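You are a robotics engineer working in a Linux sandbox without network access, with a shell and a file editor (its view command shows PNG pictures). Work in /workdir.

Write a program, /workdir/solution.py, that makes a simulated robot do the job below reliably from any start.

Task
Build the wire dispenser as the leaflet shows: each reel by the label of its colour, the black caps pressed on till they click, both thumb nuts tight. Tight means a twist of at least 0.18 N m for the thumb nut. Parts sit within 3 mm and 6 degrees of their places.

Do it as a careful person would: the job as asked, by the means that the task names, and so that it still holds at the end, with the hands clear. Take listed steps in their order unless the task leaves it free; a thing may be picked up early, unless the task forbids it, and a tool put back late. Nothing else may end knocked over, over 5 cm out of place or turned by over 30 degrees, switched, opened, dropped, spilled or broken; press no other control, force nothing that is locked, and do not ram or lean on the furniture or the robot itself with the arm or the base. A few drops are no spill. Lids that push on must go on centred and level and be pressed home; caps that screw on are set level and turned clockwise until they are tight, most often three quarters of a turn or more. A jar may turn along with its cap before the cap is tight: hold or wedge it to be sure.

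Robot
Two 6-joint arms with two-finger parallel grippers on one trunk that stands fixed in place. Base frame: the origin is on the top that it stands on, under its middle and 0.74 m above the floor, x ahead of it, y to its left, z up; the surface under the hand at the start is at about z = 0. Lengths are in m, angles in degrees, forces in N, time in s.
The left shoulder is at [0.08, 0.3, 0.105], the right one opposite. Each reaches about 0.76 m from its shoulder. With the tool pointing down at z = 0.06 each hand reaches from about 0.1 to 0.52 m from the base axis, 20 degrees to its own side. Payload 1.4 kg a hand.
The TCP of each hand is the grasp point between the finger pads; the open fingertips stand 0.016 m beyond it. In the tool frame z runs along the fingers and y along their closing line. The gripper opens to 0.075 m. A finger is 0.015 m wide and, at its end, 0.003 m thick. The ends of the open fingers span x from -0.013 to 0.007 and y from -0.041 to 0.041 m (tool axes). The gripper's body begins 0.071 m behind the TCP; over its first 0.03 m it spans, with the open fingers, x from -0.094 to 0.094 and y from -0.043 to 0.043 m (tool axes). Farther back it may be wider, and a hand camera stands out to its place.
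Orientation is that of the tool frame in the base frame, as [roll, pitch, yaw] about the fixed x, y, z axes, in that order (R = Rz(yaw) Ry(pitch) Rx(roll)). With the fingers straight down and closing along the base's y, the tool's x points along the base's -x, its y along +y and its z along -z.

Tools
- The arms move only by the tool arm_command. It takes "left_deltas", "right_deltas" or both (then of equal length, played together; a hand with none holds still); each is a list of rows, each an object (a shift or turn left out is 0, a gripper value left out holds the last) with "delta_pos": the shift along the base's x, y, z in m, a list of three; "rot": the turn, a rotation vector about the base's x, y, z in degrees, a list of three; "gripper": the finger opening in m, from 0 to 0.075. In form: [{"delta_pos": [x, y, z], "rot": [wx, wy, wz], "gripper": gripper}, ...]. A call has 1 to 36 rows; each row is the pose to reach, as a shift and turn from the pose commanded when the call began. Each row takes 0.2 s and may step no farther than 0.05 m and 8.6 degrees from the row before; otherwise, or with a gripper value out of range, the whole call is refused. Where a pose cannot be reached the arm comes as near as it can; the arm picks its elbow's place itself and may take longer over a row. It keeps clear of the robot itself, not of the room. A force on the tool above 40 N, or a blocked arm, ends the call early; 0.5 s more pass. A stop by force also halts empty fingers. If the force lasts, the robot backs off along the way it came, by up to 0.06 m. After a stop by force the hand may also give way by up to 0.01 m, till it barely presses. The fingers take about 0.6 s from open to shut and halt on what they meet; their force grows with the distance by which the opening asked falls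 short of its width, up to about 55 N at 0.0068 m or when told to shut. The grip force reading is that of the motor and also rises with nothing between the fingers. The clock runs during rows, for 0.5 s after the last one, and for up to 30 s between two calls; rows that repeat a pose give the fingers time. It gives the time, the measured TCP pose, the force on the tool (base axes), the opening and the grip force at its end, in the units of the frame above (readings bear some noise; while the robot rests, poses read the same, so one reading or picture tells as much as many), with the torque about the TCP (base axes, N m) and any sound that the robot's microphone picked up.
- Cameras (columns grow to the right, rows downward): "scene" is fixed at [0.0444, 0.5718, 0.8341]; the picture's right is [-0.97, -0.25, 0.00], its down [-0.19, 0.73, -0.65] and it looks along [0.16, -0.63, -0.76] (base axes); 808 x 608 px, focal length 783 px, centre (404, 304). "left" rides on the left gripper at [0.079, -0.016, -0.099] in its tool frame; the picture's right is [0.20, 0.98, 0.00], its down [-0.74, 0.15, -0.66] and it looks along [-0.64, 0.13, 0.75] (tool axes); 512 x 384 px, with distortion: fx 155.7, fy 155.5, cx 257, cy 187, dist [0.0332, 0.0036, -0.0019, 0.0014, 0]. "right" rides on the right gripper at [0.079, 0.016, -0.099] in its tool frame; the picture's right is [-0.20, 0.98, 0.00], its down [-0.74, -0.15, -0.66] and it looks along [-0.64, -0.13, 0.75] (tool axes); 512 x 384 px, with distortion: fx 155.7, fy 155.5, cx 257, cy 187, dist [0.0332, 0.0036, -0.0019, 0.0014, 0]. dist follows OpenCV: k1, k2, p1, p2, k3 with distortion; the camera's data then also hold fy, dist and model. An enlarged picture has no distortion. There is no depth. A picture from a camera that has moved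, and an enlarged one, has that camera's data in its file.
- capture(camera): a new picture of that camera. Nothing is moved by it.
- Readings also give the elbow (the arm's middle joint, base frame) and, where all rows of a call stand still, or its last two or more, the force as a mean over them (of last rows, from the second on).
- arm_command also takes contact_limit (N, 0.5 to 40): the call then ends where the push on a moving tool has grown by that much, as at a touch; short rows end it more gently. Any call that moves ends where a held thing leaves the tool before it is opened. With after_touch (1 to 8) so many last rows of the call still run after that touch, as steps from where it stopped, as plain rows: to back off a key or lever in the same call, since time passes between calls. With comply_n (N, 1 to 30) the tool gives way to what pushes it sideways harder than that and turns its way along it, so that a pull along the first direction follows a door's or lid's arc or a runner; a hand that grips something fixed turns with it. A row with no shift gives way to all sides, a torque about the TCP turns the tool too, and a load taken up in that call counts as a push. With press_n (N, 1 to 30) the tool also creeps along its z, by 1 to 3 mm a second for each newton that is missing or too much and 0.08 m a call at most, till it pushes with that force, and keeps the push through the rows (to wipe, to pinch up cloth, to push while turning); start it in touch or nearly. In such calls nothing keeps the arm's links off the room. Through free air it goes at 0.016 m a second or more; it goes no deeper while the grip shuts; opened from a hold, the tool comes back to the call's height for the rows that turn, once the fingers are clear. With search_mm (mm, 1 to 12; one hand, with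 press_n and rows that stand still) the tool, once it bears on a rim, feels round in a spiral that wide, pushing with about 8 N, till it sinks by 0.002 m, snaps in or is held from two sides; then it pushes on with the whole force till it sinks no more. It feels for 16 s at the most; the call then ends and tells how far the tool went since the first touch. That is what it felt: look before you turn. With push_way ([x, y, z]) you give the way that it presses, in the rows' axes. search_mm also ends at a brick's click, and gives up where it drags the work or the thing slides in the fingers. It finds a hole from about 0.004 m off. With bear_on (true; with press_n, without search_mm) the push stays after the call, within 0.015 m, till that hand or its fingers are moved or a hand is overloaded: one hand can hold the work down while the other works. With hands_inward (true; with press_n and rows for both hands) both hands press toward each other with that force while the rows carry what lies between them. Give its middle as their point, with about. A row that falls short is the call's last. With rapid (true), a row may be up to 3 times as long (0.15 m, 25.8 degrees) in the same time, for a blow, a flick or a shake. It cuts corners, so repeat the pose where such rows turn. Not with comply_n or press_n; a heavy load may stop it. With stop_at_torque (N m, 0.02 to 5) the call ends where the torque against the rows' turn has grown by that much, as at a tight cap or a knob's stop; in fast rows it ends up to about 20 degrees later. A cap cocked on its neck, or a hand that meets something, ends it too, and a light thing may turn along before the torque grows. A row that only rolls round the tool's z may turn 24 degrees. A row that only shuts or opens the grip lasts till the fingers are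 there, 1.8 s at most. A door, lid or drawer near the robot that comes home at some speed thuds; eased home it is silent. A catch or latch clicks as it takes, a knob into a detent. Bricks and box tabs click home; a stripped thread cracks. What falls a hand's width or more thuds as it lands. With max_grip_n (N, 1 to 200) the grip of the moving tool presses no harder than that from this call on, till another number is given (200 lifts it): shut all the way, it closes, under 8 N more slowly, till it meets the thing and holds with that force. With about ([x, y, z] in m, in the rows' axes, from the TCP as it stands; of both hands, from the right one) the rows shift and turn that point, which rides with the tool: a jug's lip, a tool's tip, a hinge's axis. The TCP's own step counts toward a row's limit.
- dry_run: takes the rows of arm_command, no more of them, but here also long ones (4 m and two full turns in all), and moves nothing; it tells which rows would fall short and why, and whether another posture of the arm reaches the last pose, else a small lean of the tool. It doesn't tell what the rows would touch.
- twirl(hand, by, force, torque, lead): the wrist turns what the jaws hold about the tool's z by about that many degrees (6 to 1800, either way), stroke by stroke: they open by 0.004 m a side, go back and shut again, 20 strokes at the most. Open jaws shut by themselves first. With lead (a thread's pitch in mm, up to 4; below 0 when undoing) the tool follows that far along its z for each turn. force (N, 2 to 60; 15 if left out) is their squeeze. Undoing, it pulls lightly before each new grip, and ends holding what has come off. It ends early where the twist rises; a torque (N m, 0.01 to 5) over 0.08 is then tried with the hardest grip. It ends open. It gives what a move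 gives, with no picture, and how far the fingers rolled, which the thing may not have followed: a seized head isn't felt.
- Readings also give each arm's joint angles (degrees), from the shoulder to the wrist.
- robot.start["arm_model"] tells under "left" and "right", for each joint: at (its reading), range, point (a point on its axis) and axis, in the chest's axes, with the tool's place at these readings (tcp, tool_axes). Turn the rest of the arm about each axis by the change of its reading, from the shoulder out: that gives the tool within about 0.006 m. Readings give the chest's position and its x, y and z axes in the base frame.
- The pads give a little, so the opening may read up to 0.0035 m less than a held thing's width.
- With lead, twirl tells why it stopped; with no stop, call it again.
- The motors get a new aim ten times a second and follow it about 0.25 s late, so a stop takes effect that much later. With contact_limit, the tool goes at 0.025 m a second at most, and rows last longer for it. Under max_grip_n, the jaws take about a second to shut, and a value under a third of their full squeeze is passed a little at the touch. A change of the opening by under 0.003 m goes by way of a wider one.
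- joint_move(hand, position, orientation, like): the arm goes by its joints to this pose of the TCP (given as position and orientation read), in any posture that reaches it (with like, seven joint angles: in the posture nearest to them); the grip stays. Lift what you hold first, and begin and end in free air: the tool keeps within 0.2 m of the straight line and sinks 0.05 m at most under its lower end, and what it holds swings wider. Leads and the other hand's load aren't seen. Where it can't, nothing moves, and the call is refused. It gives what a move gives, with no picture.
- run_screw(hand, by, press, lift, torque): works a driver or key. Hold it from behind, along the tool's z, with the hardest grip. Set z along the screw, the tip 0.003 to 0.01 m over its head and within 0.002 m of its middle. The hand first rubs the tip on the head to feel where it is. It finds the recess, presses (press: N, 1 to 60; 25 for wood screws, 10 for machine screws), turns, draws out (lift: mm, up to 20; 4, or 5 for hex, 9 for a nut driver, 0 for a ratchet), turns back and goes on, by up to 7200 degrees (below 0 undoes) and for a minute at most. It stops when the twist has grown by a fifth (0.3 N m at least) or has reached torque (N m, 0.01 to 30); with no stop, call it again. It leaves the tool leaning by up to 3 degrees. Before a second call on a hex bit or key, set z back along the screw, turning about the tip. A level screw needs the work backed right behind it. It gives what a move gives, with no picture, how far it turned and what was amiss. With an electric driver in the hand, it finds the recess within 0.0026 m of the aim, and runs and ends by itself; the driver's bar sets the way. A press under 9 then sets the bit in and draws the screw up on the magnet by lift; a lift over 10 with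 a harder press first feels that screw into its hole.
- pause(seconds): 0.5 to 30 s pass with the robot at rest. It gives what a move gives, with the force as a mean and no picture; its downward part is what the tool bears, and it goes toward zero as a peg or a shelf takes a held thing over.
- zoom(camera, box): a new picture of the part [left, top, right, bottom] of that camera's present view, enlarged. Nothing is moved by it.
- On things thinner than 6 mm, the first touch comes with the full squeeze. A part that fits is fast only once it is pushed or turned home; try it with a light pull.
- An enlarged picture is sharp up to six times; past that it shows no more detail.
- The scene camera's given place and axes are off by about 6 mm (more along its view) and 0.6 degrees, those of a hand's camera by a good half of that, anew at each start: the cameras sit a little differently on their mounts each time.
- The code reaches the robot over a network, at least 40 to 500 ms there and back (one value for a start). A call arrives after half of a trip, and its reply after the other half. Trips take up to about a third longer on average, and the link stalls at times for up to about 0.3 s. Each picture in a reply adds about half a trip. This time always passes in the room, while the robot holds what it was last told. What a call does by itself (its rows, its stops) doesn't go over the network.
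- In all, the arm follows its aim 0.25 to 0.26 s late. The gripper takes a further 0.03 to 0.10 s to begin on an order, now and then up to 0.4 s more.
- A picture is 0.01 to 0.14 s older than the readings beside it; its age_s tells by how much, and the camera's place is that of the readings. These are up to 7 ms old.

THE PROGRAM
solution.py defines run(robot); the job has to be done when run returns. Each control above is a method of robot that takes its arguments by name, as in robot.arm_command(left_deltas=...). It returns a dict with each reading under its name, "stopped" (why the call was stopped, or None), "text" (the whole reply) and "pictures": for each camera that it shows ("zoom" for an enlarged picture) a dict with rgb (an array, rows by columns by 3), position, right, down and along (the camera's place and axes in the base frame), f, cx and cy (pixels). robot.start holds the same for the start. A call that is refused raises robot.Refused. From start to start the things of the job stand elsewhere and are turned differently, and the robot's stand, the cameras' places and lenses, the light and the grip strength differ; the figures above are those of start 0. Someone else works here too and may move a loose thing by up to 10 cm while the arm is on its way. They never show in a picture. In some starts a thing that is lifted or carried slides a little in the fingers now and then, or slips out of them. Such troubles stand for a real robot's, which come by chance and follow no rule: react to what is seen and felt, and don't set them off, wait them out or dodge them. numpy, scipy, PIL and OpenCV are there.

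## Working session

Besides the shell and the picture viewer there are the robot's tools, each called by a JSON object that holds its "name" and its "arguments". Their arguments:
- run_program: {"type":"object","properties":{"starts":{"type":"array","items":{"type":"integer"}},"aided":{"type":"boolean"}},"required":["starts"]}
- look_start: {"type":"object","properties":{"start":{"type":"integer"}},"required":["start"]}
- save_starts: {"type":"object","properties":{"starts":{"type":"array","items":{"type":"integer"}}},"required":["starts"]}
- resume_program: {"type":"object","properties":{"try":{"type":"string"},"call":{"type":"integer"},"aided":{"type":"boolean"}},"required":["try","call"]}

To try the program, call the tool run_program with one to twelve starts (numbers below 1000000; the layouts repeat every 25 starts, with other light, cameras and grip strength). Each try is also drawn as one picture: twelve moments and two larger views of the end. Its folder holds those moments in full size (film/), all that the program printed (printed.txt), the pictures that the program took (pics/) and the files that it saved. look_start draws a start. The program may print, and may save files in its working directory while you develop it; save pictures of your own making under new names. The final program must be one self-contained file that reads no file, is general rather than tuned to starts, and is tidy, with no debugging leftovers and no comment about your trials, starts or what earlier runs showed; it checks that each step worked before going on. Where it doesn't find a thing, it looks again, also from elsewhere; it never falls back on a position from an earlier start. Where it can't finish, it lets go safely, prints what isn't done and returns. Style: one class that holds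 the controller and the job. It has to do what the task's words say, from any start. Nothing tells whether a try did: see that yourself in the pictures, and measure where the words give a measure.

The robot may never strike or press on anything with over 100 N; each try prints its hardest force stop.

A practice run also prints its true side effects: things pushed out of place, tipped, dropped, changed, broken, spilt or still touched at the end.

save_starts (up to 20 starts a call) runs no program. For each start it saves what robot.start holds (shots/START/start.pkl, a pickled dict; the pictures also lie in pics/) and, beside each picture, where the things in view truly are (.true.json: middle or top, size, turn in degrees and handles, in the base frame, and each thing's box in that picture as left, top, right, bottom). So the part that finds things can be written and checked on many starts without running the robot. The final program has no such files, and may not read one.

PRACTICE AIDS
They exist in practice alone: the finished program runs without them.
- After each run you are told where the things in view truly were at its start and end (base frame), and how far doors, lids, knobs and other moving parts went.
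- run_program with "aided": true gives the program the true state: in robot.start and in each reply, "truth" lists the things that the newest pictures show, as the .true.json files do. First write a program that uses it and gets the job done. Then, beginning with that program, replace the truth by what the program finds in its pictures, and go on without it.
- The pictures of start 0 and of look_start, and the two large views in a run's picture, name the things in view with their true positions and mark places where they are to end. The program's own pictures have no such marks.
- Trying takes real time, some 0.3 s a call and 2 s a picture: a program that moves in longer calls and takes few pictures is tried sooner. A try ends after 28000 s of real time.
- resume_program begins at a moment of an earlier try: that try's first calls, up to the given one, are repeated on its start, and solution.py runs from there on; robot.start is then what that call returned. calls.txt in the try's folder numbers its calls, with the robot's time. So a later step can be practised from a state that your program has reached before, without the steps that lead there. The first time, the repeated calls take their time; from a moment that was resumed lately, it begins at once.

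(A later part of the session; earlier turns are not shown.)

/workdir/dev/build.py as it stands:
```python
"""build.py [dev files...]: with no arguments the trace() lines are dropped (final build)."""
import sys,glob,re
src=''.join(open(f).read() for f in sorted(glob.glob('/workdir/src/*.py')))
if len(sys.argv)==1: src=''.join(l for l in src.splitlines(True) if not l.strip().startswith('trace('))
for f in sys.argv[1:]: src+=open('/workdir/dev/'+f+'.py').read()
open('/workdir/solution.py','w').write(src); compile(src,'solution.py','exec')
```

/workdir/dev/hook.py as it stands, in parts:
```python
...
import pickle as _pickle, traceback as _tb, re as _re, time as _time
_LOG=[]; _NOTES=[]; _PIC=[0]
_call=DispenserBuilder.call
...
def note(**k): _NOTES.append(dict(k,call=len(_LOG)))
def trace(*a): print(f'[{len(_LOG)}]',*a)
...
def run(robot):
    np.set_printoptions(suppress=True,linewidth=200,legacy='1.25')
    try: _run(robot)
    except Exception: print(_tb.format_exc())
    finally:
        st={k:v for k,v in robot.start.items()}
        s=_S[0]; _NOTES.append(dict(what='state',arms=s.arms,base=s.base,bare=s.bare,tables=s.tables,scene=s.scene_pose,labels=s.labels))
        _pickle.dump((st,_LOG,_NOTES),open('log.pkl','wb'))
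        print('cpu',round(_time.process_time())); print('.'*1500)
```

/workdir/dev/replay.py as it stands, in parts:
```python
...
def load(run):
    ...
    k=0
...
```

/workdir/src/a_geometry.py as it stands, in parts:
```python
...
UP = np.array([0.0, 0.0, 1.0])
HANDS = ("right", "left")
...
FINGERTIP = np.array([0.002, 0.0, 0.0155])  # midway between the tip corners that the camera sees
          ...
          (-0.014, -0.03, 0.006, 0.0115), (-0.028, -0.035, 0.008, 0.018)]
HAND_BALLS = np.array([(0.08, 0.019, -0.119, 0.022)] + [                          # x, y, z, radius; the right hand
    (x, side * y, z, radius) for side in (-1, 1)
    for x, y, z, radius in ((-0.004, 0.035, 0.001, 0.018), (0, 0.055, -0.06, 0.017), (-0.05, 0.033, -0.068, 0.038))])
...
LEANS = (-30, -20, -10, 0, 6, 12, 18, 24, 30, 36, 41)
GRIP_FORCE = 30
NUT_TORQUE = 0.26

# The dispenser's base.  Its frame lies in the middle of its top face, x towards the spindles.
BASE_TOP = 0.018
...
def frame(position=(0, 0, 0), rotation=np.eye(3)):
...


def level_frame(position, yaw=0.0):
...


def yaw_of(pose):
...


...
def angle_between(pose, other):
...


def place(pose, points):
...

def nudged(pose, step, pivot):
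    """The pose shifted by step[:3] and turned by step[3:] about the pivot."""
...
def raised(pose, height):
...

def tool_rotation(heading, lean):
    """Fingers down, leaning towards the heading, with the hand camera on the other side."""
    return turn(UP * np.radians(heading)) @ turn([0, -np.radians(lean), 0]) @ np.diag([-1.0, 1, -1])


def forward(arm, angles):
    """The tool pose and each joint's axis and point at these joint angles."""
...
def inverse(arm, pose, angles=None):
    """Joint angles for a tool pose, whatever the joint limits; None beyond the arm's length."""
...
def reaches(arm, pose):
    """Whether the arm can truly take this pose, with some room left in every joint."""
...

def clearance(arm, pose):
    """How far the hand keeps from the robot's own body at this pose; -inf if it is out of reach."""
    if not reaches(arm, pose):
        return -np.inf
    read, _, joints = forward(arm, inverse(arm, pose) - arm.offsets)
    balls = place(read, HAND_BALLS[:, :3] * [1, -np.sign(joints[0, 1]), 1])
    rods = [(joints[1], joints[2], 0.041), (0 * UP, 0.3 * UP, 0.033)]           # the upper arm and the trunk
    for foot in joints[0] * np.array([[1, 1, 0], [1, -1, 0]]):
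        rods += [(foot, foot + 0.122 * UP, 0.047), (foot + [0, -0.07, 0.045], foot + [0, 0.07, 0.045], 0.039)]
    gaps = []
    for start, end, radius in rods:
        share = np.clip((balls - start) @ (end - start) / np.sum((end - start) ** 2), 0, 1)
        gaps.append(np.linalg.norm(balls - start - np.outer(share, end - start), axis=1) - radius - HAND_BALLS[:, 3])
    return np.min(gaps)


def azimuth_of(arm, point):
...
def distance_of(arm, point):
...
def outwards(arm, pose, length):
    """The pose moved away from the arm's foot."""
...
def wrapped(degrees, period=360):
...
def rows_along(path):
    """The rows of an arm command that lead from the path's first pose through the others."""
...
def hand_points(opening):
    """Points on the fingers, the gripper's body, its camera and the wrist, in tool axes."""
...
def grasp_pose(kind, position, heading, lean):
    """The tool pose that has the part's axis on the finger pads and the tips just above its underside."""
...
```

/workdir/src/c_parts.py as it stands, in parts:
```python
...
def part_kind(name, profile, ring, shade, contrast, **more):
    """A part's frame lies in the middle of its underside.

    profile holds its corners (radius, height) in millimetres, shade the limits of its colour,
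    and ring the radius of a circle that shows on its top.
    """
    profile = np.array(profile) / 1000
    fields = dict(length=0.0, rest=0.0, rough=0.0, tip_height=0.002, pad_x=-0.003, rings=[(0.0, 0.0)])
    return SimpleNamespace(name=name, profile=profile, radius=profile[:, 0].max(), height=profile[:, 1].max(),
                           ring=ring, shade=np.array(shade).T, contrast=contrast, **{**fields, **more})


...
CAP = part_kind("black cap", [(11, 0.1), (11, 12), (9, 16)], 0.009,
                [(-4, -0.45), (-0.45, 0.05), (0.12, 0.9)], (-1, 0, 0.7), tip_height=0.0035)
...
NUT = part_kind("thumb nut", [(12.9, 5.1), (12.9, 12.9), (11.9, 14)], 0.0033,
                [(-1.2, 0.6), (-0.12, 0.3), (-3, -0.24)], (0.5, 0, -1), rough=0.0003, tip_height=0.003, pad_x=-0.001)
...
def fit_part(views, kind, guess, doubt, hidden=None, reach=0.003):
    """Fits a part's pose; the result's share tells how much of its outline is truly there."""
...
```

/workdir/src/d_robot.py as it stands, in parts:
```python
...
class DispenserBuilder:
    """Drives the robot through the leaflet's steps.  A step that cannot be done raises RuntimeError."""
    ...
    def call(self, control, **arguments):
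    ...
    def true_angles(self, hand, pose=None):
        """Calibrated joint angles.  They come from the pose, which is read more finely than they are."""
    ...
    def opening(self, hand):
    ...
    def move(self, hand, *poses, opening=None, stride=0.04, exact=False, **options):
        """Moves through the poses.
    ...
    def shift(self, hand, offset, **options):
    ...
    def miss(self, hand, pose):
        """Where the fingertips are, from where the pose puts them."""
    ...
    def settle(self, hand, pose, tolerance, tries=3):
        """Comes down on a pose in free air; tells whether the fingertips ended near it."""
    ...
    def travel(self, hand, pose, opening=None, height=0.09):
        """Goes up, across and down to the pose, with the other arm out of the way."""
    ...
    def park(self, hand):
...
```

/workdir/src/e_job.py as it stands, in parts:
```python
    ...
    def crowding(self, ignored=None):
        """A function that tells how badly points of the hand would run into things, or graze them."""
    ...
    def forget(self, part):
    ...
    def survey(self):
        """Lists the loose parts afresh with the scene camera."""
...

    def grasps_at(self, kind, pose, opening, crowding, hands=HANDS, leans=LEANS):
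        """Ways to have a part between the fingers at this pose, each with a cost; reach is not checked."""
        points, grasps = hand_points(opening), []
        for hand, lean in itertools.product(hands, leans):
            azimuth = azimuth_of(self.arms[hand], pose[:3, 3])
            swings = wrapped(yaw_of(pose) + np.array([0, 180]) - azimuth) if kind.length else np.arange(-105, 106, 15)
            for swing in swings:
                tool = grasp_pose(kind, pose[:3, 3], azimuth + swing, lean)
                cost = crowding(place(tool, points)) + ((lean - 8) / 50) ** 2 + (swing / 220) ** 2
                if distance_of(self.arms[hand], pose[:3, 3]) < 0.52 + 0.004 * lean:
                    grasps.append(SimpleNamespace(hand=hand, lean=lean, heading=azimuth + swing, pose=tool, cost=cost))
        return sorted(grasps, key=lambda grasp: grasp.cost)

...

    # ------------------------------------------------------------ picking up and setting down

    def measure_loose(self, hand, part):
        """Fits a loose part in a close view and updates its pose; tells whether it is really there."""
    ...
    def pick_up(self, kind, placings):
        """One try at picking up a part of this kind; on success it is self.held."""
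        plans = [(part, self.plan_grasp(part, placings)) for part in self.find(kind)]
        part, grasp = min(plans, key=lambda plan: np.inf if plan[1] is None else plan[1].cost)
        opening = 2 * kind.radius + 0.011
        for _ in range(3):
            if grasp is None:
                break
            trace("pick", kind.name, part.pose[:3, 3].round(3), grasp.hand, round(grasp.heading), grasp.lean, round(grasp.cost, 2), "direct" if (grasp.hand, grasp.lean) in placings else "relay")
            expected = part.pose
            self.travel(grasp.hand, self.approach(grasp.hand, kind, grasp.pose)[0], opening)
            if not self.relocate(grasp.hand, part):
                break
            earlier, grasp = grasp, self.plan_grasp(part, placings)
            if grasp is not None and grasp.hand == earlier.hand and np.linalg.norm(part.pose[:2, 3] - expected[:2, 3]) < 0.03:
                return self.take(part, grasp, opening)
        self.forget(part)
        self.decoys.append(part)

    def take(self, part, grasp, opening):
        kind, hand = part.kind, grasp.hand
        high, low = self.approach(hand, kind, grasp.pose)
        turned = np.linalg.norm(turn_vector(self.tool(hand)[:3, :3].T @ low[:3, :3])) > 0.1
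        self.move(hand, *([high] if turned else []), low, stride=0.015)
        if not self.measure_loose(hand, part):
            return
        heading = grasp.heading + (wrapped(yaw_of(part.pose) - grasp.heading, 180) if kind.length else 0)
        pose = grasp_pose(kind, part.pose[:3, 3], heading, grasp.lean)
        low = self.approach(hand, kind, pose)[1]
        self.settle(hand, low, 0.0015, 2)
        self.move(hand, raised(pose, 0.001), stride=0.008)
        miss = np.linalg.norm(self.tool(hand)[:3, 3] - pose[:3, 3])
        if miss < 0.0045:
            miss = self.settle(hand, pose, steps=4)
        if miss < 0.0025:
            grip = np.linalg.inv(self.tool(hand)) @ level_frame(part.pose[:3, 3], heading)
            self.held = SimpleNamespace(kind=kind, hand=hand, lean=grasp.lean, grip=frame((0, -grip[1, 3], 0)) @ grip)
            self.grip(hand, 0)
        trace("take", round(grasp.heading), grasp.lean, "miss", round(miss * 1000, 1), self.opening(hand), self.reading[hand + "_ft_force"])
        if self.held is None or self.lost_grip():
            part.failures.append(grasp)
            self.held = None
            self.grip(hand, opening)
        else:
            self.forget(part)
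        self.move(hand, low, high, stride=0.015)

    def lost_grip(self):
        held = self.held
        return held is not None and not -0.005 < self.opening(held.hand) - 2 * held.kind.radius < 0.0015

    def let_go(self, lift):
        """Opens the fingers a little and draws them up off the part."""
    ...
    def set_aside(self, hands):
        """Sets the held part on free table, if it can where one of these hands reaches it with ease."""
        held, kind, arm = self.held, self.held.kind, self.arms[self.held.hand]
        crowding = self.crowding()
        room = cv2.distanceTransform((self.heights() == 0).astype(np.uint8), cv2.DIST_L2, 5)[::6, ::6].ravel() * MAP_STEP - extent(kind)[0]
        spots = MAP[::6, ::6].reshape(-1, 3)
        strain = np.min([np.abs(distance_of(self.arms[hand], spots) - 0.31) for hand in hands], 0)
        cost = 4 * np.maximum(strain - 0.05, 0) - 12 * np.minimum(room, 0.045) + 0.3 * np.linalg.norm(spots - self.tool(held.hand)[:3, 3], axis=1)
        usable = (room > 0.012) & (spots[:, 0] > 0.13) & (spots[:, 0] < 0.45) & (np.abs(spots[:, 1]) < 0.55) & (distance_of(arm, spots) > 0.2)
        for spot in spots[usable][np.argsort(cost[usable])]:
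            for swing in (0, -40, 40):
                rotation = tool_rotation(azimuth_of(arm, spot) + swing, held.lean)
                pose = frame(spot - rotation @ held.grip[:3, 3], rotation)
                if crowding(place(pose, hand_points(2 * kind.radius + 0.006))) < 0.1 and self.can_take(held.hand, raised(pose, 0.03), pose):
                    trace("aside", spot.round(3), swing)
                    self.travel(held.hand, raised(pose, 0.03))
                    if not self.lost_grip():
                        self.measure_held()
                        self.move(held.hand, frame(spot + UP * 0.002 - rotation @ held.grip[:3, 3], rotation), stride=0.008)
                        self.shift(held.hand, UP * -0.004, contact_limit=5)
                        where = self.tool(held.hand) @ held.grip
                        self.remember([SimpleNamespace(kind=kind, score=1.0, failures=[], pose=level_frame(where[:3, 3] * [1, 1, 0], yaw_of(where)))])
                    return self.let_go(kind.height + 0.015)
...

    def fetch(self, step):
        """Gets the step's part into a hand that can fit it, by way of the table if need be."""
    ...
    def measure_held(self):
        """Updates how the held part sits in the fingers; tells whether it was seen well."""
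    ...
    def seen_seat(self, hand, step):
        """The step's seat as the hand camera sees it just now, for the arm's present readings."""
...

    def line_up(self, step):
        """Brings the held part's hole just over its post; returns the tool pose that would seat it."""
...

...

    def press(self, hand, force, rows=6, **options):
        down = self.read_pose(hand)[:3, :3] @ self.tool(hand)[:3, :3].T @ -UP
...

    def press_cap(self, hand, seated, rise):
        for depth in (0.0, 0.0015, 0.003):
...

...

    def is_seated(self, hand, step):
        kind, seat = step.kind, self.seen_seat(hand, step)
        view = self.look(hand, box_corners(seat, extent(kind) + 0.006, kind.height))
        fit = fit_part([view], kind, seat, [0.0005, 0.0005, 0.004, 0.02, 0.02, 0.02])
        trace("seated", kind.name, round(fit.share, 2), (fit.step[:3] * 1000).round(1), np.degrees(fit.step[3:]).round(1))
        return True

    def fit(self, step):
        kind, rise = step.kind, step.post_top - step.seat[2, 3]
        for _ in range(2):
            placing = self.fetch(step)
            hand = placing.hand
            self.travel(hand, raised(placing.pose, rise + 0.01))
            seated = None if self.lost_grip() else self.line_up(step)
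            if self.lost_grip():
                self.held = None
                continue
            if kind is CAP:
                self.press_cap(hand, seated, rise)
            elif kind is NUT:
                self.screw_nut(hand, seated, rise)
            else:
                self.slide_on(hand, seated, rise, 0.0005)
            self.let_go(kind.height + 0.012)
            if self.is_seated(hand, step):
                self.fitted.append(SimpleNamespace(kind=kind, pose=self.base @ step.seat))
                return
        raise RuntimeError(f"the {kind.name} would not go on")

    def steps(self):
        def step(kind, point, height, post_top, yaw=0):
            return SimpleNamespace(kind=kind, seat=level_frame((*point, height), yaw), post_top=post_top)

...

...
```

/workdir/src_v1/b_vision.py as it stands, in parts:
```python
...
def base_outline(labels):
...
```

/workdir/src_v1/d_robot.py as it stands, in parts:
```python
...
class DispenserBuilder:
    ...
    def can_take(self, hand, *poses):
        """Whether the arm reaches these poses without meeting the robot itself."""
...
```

```bash
cd /workdir; cat > dev/ed.py <<'E'
A,B,C,D,J=('/workdir/src/'+n+'.py' for n in('a_geometry','b_vision','c_parts','d_robot','e_job'))
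def sub(f,old,new):
    s=open(f).read(); assert s.count(old)==1,(f,old[:60],s.count(old)); open(f,'w').write(s.replace(old,new))
def between(f,a,b,new):
    s=open(f).read(); i=s.index(a); j=s.index(b,i+1); open(f,'w').write(s[:i]+new+s[j:])
E
PYTHONPATH=dev python3 - <<'E'
from ed import *
between(A,'HAND_BALLS = ','WIND_UP','')
sub(A,'def clearance(arm, pose):','def clearance(arm, pose, opening):')
sub(A,'''    balls = place(read, HAND_BALLS[:, :3] * [1, -np.sign(joints[0, 1]), 1])
''','''    balls = np.array([(0.08, -0.019 * np.sign(joints[0, 1]), -0.119, 0.022)] + [      # x, y, z and radius
        (x, side * y, z, radius) for side in (-1, 1) for x, y, z, radius in
        ((-0.004, opening / 2 - 0.003, 0.001, 0.018), (0, opening / 2 + 0.017, -0.06, 0.017), (-0.05, 0.033, -0.068, 0.038))])
    balls, radii = place(read, balls[:, :3]), balls[:, 3]
''')
sub(A,'- radius - HAND_BALLS[:, 3])','- radius - radii)')
sub(A,'NUT_TORQUE = 0.26\n','NUT_TORQUE = 0.26\nSTROKE = 90                                 # the hand turns a nut from this far left to this far right\n')
sub(C,'fields = dict(length=0.0,','fields = dict(opening=2 * profile[:, 0].max() + 0.011, length=0.0,')
between(J,'    def grasps_at(','    # ------------------------------------------------------------ picking up','''    def grasps_at(self, kind, pose, opening, crowding):
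        """Ways to have a part between the fingers at this pose, each with a cost; reach is not checked."""
        points, grasps = hand_points(opening), []
        for hand, lean in itertools.product(HANDS, LEANS):
            if distance_of(self.arms[hand], pose[:3, 3]) > 0.52 + 0.004 * lean:
                continue
            azimuth = azimuth_of(self.arms[hand], pose[:3, 3])
            for swing in wrapped(yaw_of(pose) + np.array([0, 180]) - azimuth) if kind.length else np.arange(-105, 106, 15):
                tool = grasp_pose(kind, pose[:3, 3], azimuth + swing, lean)
                cost = crowding(place(tool, points)) + ((lean - 8) / 50) ** 2 + (swing / 220) ** 2
                grasps.append(SimpleNamespace(hand=hand, lean=lean, swing=swing, heading=azimuth + swing, pose=tool, cost=cost))
        return sorted(grasps, key=lambda grasp: grasp.cost)

    def placings(self, step):
        """For each hand and lean that can do a step, the best way to hold the part on its seat."""
        best, kind, seat = {}, step.kind, self.base @ step.seat
        for grasp in self.grasps_at(kind, seat, 2 * kind.radius + 0.004, self.crowding()):
            arm, poses = self.arms[grasp.hand], [raised(grasp.pose, up) for up in (step.rise + 0.018, 0)]
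            if kind is NUT:
                poses += swept(grasp.pose, seat[:3, 3], -2 * STROKE, 6)
            suits = -20 <= grasp.lean <= 36 if kind is not NUT else grasp.swing == STROKE and abs(grasp.lean) <= 20
            if suits and (grasp.hand, grasp.lean) not in best and all(
                    reaches(arm, outwards(arm, pose, 0.006)) and clearance(arm, pose, kind.opening) > 0.012 for pose in poses):
                best[grasp.hand, grasp.lean] = grasp
        if not best:
            raise RuntimeError(f"the place of the {kind.name} is out of reach")
        least = min(grasp.cost for grasp in best.values())
        return {key: grasp for key, grasp in best.items() if grasp.cost < least + 0.6}

    def approach(self, hand, kind, pose):
        """Where the hand looks at a part from, and where it then starts down on it."""
        arm, low = self.arms[hand], raised(pose, kind.height - kind.tip_height + 0.005)
        highs = [outwards(arm, raised(low, 0.036 - min(kind.height, 0.02)), out / 100) for out in (0, 1, -1, 2, -2, 3, -3, 4, 6)]
        return next((high for high in highs if clearance(arm, raised(high, 0.006), kind.opening) > 0.012), highs[-1]), low

    def plan_grasp(self, part, placings):
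        """The best grasp that the robot can take; one that needs setting the part down again costs more."""
        kind, best, least = part.kind, None, min(placing.cost for placing in placings.values())
        grasps = self.grasps_at(kind, part.pose, kind.opening, self.crowding(part))
        for grasp in grasps:
            placing = placings.get((grasp.hand, grasp.lean))
            grasp.cost += 0.8 if placing is None else placing.cost - least
            grasp.cost += sum(failed.hand == grasp.hand and abs(wrapped(failed.heading - grasp.heading, 180)) < 25 for failed in part.failures)
        for grasp in sorted(grasps, key=lambda grasp: grasp.cost):
            if best is not None and grasp.cost > best.cost:
                break
            arm = self.arms[grasp.hand]
            room = min(clearance(arm, raised(grasp.pose, up), kind.opening) for up in (0, kind.height + 0.008))
            if room > -0.008 and reaches(arm, self.approach(grasp.hand, kind, grasp.pose)[0]):
                grasp.cost += 130 * max(0.014 - room, 0)
                best = grasp if best is None or grasp.cost < best.cost else best
        return best

''')
sub(A,'def tool_rotation(','''def swept(pose, pivot, degrees, count):
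    """The poses that lead round the upright through the pivot."""
    return [nudged(pose, np.r_[0, 0, 0, UP * np.radians(degrees * k / count)], pivot) for k in range(1, count + 1)]


def tool_rotation(''')
sub(J,'''        opening = 2 * kind.radius + 0.011
        for _ in range(3):''','''        for _ in range(3):''')
sub(J,'grasp.pose)[0], opening)','grasp.pose)[0], kind.opening)')
sub(J,'return self.take(part, grasp, opening)','return self.take(part, grasp)')
between(J,'    def take(','    def lost_grip','''    def take(self, part, grasp):
        kind, hand = part.kind, grasp.hand
        high, low = self.approach(hand, kind, grasp.pose)
        self.move(hand, *([high] if angle_between(self.tool(hand), low) > 6 else []), low, stride=0.02, exact=True)
        if not self.measure_loose(hand, part):
            return
        heading = grasp.heading + (wrapped(yaw_of(part.pose) - grasp.heading, 180) if kind.length else 0)
        pose = grasp_pose(kind, part.pose[:3, 3], heading, grasp.lean)
        high, low = self.approach(hand, kind, pose)
        if self.settle(hand, low, 0.001, 2):
            for _ in range(3):
                self.move(hand, pose, stride=0.008)
                trace("    down", (self.miss(hand, pose) * 1000).round(1))
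                if not 0.001 < self.miss(hand, pose)[2] < 0.005:
                    break
        if np.all(np.abs(self.miss(hand, pose)) < [0.004, 0.004, 0.003]):
            grip = np.linalg.inv(self.tool(hand)) @ level_frame(part.pose[:3, 3], heading)
            self.held = SimpleNamespace(kind=kind, hand=hand, lean=grasp.lean, grip=frame((0, -grip[1, 3], 0)) @ grip)
            self.grip(hand, 0)
        trace("take", round(grasp.heading), grasp.lean, self.opening(hand), self.reading[hand + "_ft_force"])
        if self.held is None or self.lost_grip():
            part.failures.append(grasp)
            self.held = None
            self.grip(hand, kind.opening)
        else:
            self.forget(part)
        self.move(hand, low, high, stride=0.015)

''')
sub(J,'''                if crowding(place(pose, hand_points(2 * kind.radius + 0.006))) < 0.1 and self.can_take(held.hand, raised(pose, 0.03), pose):''',
'''                free = all(clearance(arm, raised(pose, up), kind.opening) > 0.015 for up in (0, 0.04))
                if free and crowding(place(pose, hand_points(kind.opening))) < 0.1:''')
sub(J,'''                    self.travel(held.hand, raised(pose, 0.03))
''','''                    self.travel(held.hand, raised(pose, 0.02))
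''')
sub(J,'''                        self.move(held.hand, frame(spot + UP * 0.002 - rotation @ held.grip[:3, 3], rotation), stride=0.008)
                        self.shift(held.hand, UP * -0.004, contact_limit=5)
''','''                        self.move(held.hand, frame(spot + UP * 0.005 - rotation @ held.grip[:3, 3], rotation), stride=0.008)
                        self.press(held.hand, 3, 5)
''')
between(J,'    def line_up(','    def press(','''    def sight_seat(self, step):
        """How far the held part's seat lies from it, and the tool pose that would put it there."""
        held = self.held
        self.measure_held()
        seat, tool = self.seen_seat(held.hand, step), self.tool(held.hand)
        part = tool @ held.grip
        upright, error = np.cross(part[:3, 2], seat[:3, 2]), seat[:3, 3] - part[:3, 3]
        if held.kind.length:
            upright = upright + UP * np.radians(wrapped(yaw_of(seat) - yaw_of(part), 180))
        elif np.linalg.norm(upright) < np.radians(2.5):
            upright = np.zeros(3)
        seated = nudged(tool, np.r_[error, upright], part[:3, 3])
        if not reaches(self.arms[held.hand], raised(seated, step.rise + 0.005)):
            seated = frame(error) @ tool
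        trace("line", (error * 1000).round(1), np.degrees(upright).round(1), self.reading[held.hand + "_ft_force"])
        return SimpleNamespace(height=-error[2], aside=np.linalg.norm(error[:2]) + held.kind.length / 2 * abs(upright[2]), pose=seated)

    def line_up(self, step):
        """Brings the held part's hole just over its post."""
        for tries_left in range(5, -1, -1):
            sight = self.sight_seat(step)
            if self.lost_grip() or not tries_left or (sight.aside < 0.0008 and sight.height < step.rise + 0.007):
                return sight
            self.settle(self.held.hand, raised(sight.pose, step.rise + 0.004), 0.0005)

    def slide_on(self, step, sight):
        """Pushes the held part down its post, feeling for the way where it catches; tells whether it went."""
        hand = self.held.hand
        self.press(hand, 5, int(sight.height / 0.003) + 2)
        for tries_left in range(2, -1, -1):
            trace("  slide", (self.miss(hand, sight.pose) * 1000).round(1))
            home = not self.lost_grip() and self.sight_seat(step).height < step.slack
            if home or self.lost_grip() or not tries_left:
                return home
            self.press(hand, 8, search_mm=3)

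''')
between(J,'    def press_cap(','    def is_seated(','''    def press_cap(self):
        """Presses the held cap ever harder; tells whether it clicked."""
        hand = self.held.hand
        self.grip(hand, 0, 200)
        for force in (12, 18, 24):
            if "snap" in self.press(hand, force, 8)["text"]:
                return True
        return False

    def screw_on(self, step):
        """Turns the held nut down its stud stroke by stroke; tells whether it came tight."""
        held, hand = self.held, self.held.hand
        seat = self.seen_seat(hand, step)[:3, 3]
        start = grasp_pose(NUT, seat + UP * 0.002, azimuth_of(self.arms[hand], seat) + STROKE, held.lean)
        for _ in range(24):
            self.grip(hand, 0, 20)
            for third in range(3):
                reply = self.move(hand, *swept(self.tool(hand), seat, -60, 8), stop_at_torque=NUT_TORQUE)
                trace("  stroke", round(yaw_of(self.tool(hand))), (place(self.tool(hand), FINGERTIP) - seat).round(4) * 1000, self.reading[hand + "_moment"], self.reading[hand + "_ft_force"], self.opening(hand))
                if reply["stopped"]:
                    break
            self.grip(hand, NUT.opening)
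            here = self.tool(hand)
            back = (yaw_of(start) - yaw_of(here) + 20) % 360 - 20
            self.move(hand, *swept(start, seat, -back, int(abs(back) / 7) + 1)[::-1], start, exact=True)
            trace("  back", (self.miss(hand, start) * 1000).round(1))
            self.is_seated(hand, step)
            if reply["stopped"]:
                self.stops = getattr(self, "stops", 0) + 1
                if self.stops % 3 == 0:
                    return True
        return False

''')
between(J,'    def fit(self','    def steps(','''    def fit(self, step):
        kind = step.kind
        for _ in range(2):
            placing = self.fetch(step)
            hand = placing.hand
            self.travel(hand, raised(placing.pose, step.rise + 0.01))
            sight = None if self.lost_grip() else self.line_up(step)
            if self.lost_grip():
                self.held = None
                continue
            self.slide_on(step, sight)
            if kind is CAP:
                self.press_cap()
            elif kind is NUT:
                self.screw_on(step)
            self.let_go(kind.height + 0.012)
            if self.is_seated(hand, step):
                self.fitted.append(SimpleNamespace(kind=kind, pose=self.base @ step.seat))
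                return
        raise RuntimeError(f"the {kind.name} would not go on")

''')
sub(J,'''return SimpleNamespace(kind=kind, seat=level_frame((*point, height), yaw), post_top=post_top)''',
'''return SimpleNamespace(kind=kind, seat=level_frame((*point, height), yaw), rise=post_top - height,
                                   slack={CAP.name: 0.006, NUT.name: 0.008}.get(kind.name, 0.004))''')
sub(J,'''        fit = fit_part([view], kind, seat, [0.0005, 0.0005, 0.004, 0.02, 0.02, 0.02])
        trace("seated", kind.name, round(fit.share, 2), (fit.step[:3] * 1000).round(1),''','''        fit = max((fit_part([view], kind, raised(seat, up), [0.0005, 0.0005, 0.004, 0.02, 0.02, 0.02]) for up in (0, 0.004)), key=lambda fit: fit.share)
        trace("seated", kind.name, round(fit.share, 2), ((fit.pose - seat)[:3, 3] * 1000).round(1),''')
E
cat > dev/mkresume.py <<'E'
"""mkresume.py RUN STEP [LAST]: writes dev/resume.py, which goes on from that step with RUN's calibration (if robot.start['time']>0)."""
import sys,base64,zlib
from replay import *
st,L,N=load(sys.argv[1]); s=N[-1]
st=dict(st); st['pictures']={c:dict(p,rgb=np.zeros(p['rgb'].shape,np.uint8)) for c,p in st['pictures'].items()}; st.pop('truth',None)
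blob=base64.b64encode(zlib.compress(pickle.dumps((st,s)))).decode()
last=sys.argv[3] if len(sys.argv)>3 else 99
open('/workdir/dev/resume.py','w').write(f'''
import base64 as _b,zlib as _z
_ST,_STATE=_pickle.loads(_z.decompress(_b.b64decode("{blob}")))
_init3=DispenserBuilder.__init__; _build3=DispenserBuilder.build
def _init4(self,robot):
    self.resumed=robot.start.get('time',0)>0 or 'arm_model' not in robot.start
    if not self.resumed: return _init3(self,robot)
    _init3(self,SimpleNamespace(start=_ST)); self.robot=robot
    self.arms,self.base,self.bare,self.tables,self.scene_pose,self.labels=(_STATE[k] for k in('arms','base','bare','tables','scene','labels'))
    self.base_shape=base_outline(self.labels)
    for a in self.arms.values(): a.parked=False
    _ST0.update(_ST)
def _build4(self):
    if not self.resumed: return _build3(self)
    self.call('pause',seconds=0.5)
    steps=self.steps()
    self.fitted=[SimpleNamespace(kind=s.kind,pose=self.base@s.seat) for s in steps[:{sys.argv[2]}]]
    self.survey()
    for step in steps[{sys.argv[2]}:{last}]:
        trace("=====", step.kind.name, step.seat[:2, 3], self.reading["time"])
        self.fit(step)
    for hand in HANDS: self.park(hand)
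DispenserBuilder.__init__=_init4; DispenserBuilder.build=_build4
''')
E
sed -i 's/^_LOG=\[\]; /_ST0={}; _LOG=[]; /; s/st={k:v for k,v in robot.start.items()}/st=_ST0 or dict(robot.start)/; s/print(.\..\*1500)/print("."*1200)/' dev/hook.py
cat > dev/probe4.py <<'E'

def _probe(self):
    rng=np.random.default_rng(int(self.robot.start['pictures']['scene']['rgb'].sum())%100000)
    hand='right'; arm=self.arms[hand]
    def pose_at(r,az,z,swing,lean): return frame(place(level_frame(arm.points[0]*[1,1,0],az),(r,0,z)),tool_rotation(az+swing,lean))
    for r,lean,sw in ((.47,18,0),(.38,6,40),(.24,0,-40)):
        p0=pose_at(r,0,.1,sw,lean); self.move(hand,p0,exact=True); E=[];E2=[]
        for k in range(16):
            p=frame(rng.uniform(-.003,.003,3))@p0
            self.move(hand,p,stride=.02,exact=True); E.append(self.miss(hand,p)*1000)
            if k%4==3:
                m=self.tool(hand); self.move(hand,raised(m,-.015),stride=.008); E2.append(self.miss(hand,raised(m,-.015))*1000)
                self.move(hand,p,exact=True)
        print('exact',r,np.mean(E,0).round(2),np.std(E,0).round(2),np.abs(E).max(0).round(1),'down',np.round(E2,1).tolist())
    self.move(hand,pose_at(.32,10,.12,0,0))
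    self.park('left')
    for op in (.033,.051,.067):
      self.grip(hand,op)
      for k in range(200):
        z=rng.choice([.018,.018,.035,.055]); lean=rng.uniform(-35,12); swing=rng.uniform(-105,105)
        az=rng.uniform(-70,80)
        poses=[pose_at(r,az,z,swing,lean) for r in np.linspace(.21,.055,32)]
        qa=self.true_angles(hand); qb=inverse(arm,poses[0])
        if qb is None or not reaches(arm,poses[0]): continue
        pre=[forward(arm,qa+s*(qb-qa))[0] for s in (0,.25,.5,.75)]
        note(what='ray',poses=poses,op=op)
        try: self.call('dry_run',right_deltas=rows_along(pre+poses))
        except self.robot.Refused as e: _NOTES.pop()
DispenserBuilder.build=_probe
E
cd dev; python3 mkresume.py 009_start21 13; cd ..; python3 dev/build.py hook probe4 resume; grep -n "=====" runs/009_start21/printed.txt | tail -3; sed -n '893,899p' runs/009_start21/calls.txt | cut -c1-120
```

```text
384:[854] ===== guard [-0.052  0.   ] 1089.3
404:[897] ===== thumb nut [-0.052  0.062] 1135.1
434:[957] ===== thumb nut [-0.052 -0.062] 1201.7
893 1133.8 s arm_command
894 1135.1 s arm_command
895 1135.2 s zoom
896 1135.5 s capture
897 1135.8 s zoom
898 1137.2 s dry_run
899 1145.0 s arm_command
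```

```bash
cd /workdir && ls src dev && wc -l src/*.py solution.py
```

```text
dev:
build.py
cal007.pkl
calib.pkl
cam.py
core0.py
draw.py
ed.py
fake.py
hook.py
kin.py
layouts.pkl
mkresume.py
mont.py
ortho.py
pic.py
probe1.py
probe2.py
probe3.py
probe4.py
rays.pkl
rays2.pkl
replay.py
resume.py
sight007.pkl
t1.py
t10.py
t11.py
t12.py
t13.py
t14.py
t15.py
t16.py
t17.py
t18.py
t2.py
t20.py
t21.py
t22.py
t23.py
t24.py
t25.py
t26.py
t3.py
t4.py
t5.py
t6.py
t7.py
t8.py
t9.py
vis0.py

src:
a_geometry.py
b_vision.py
c_parts.py
d_robot.py
e_job.py
   209 src/a_geometry.py
   206 src/b_vision.py
   117 src/c_parts.py
   309 src/d_robot.py
   427 src/e_job.py
  1348 solution.py
  2616 total
```

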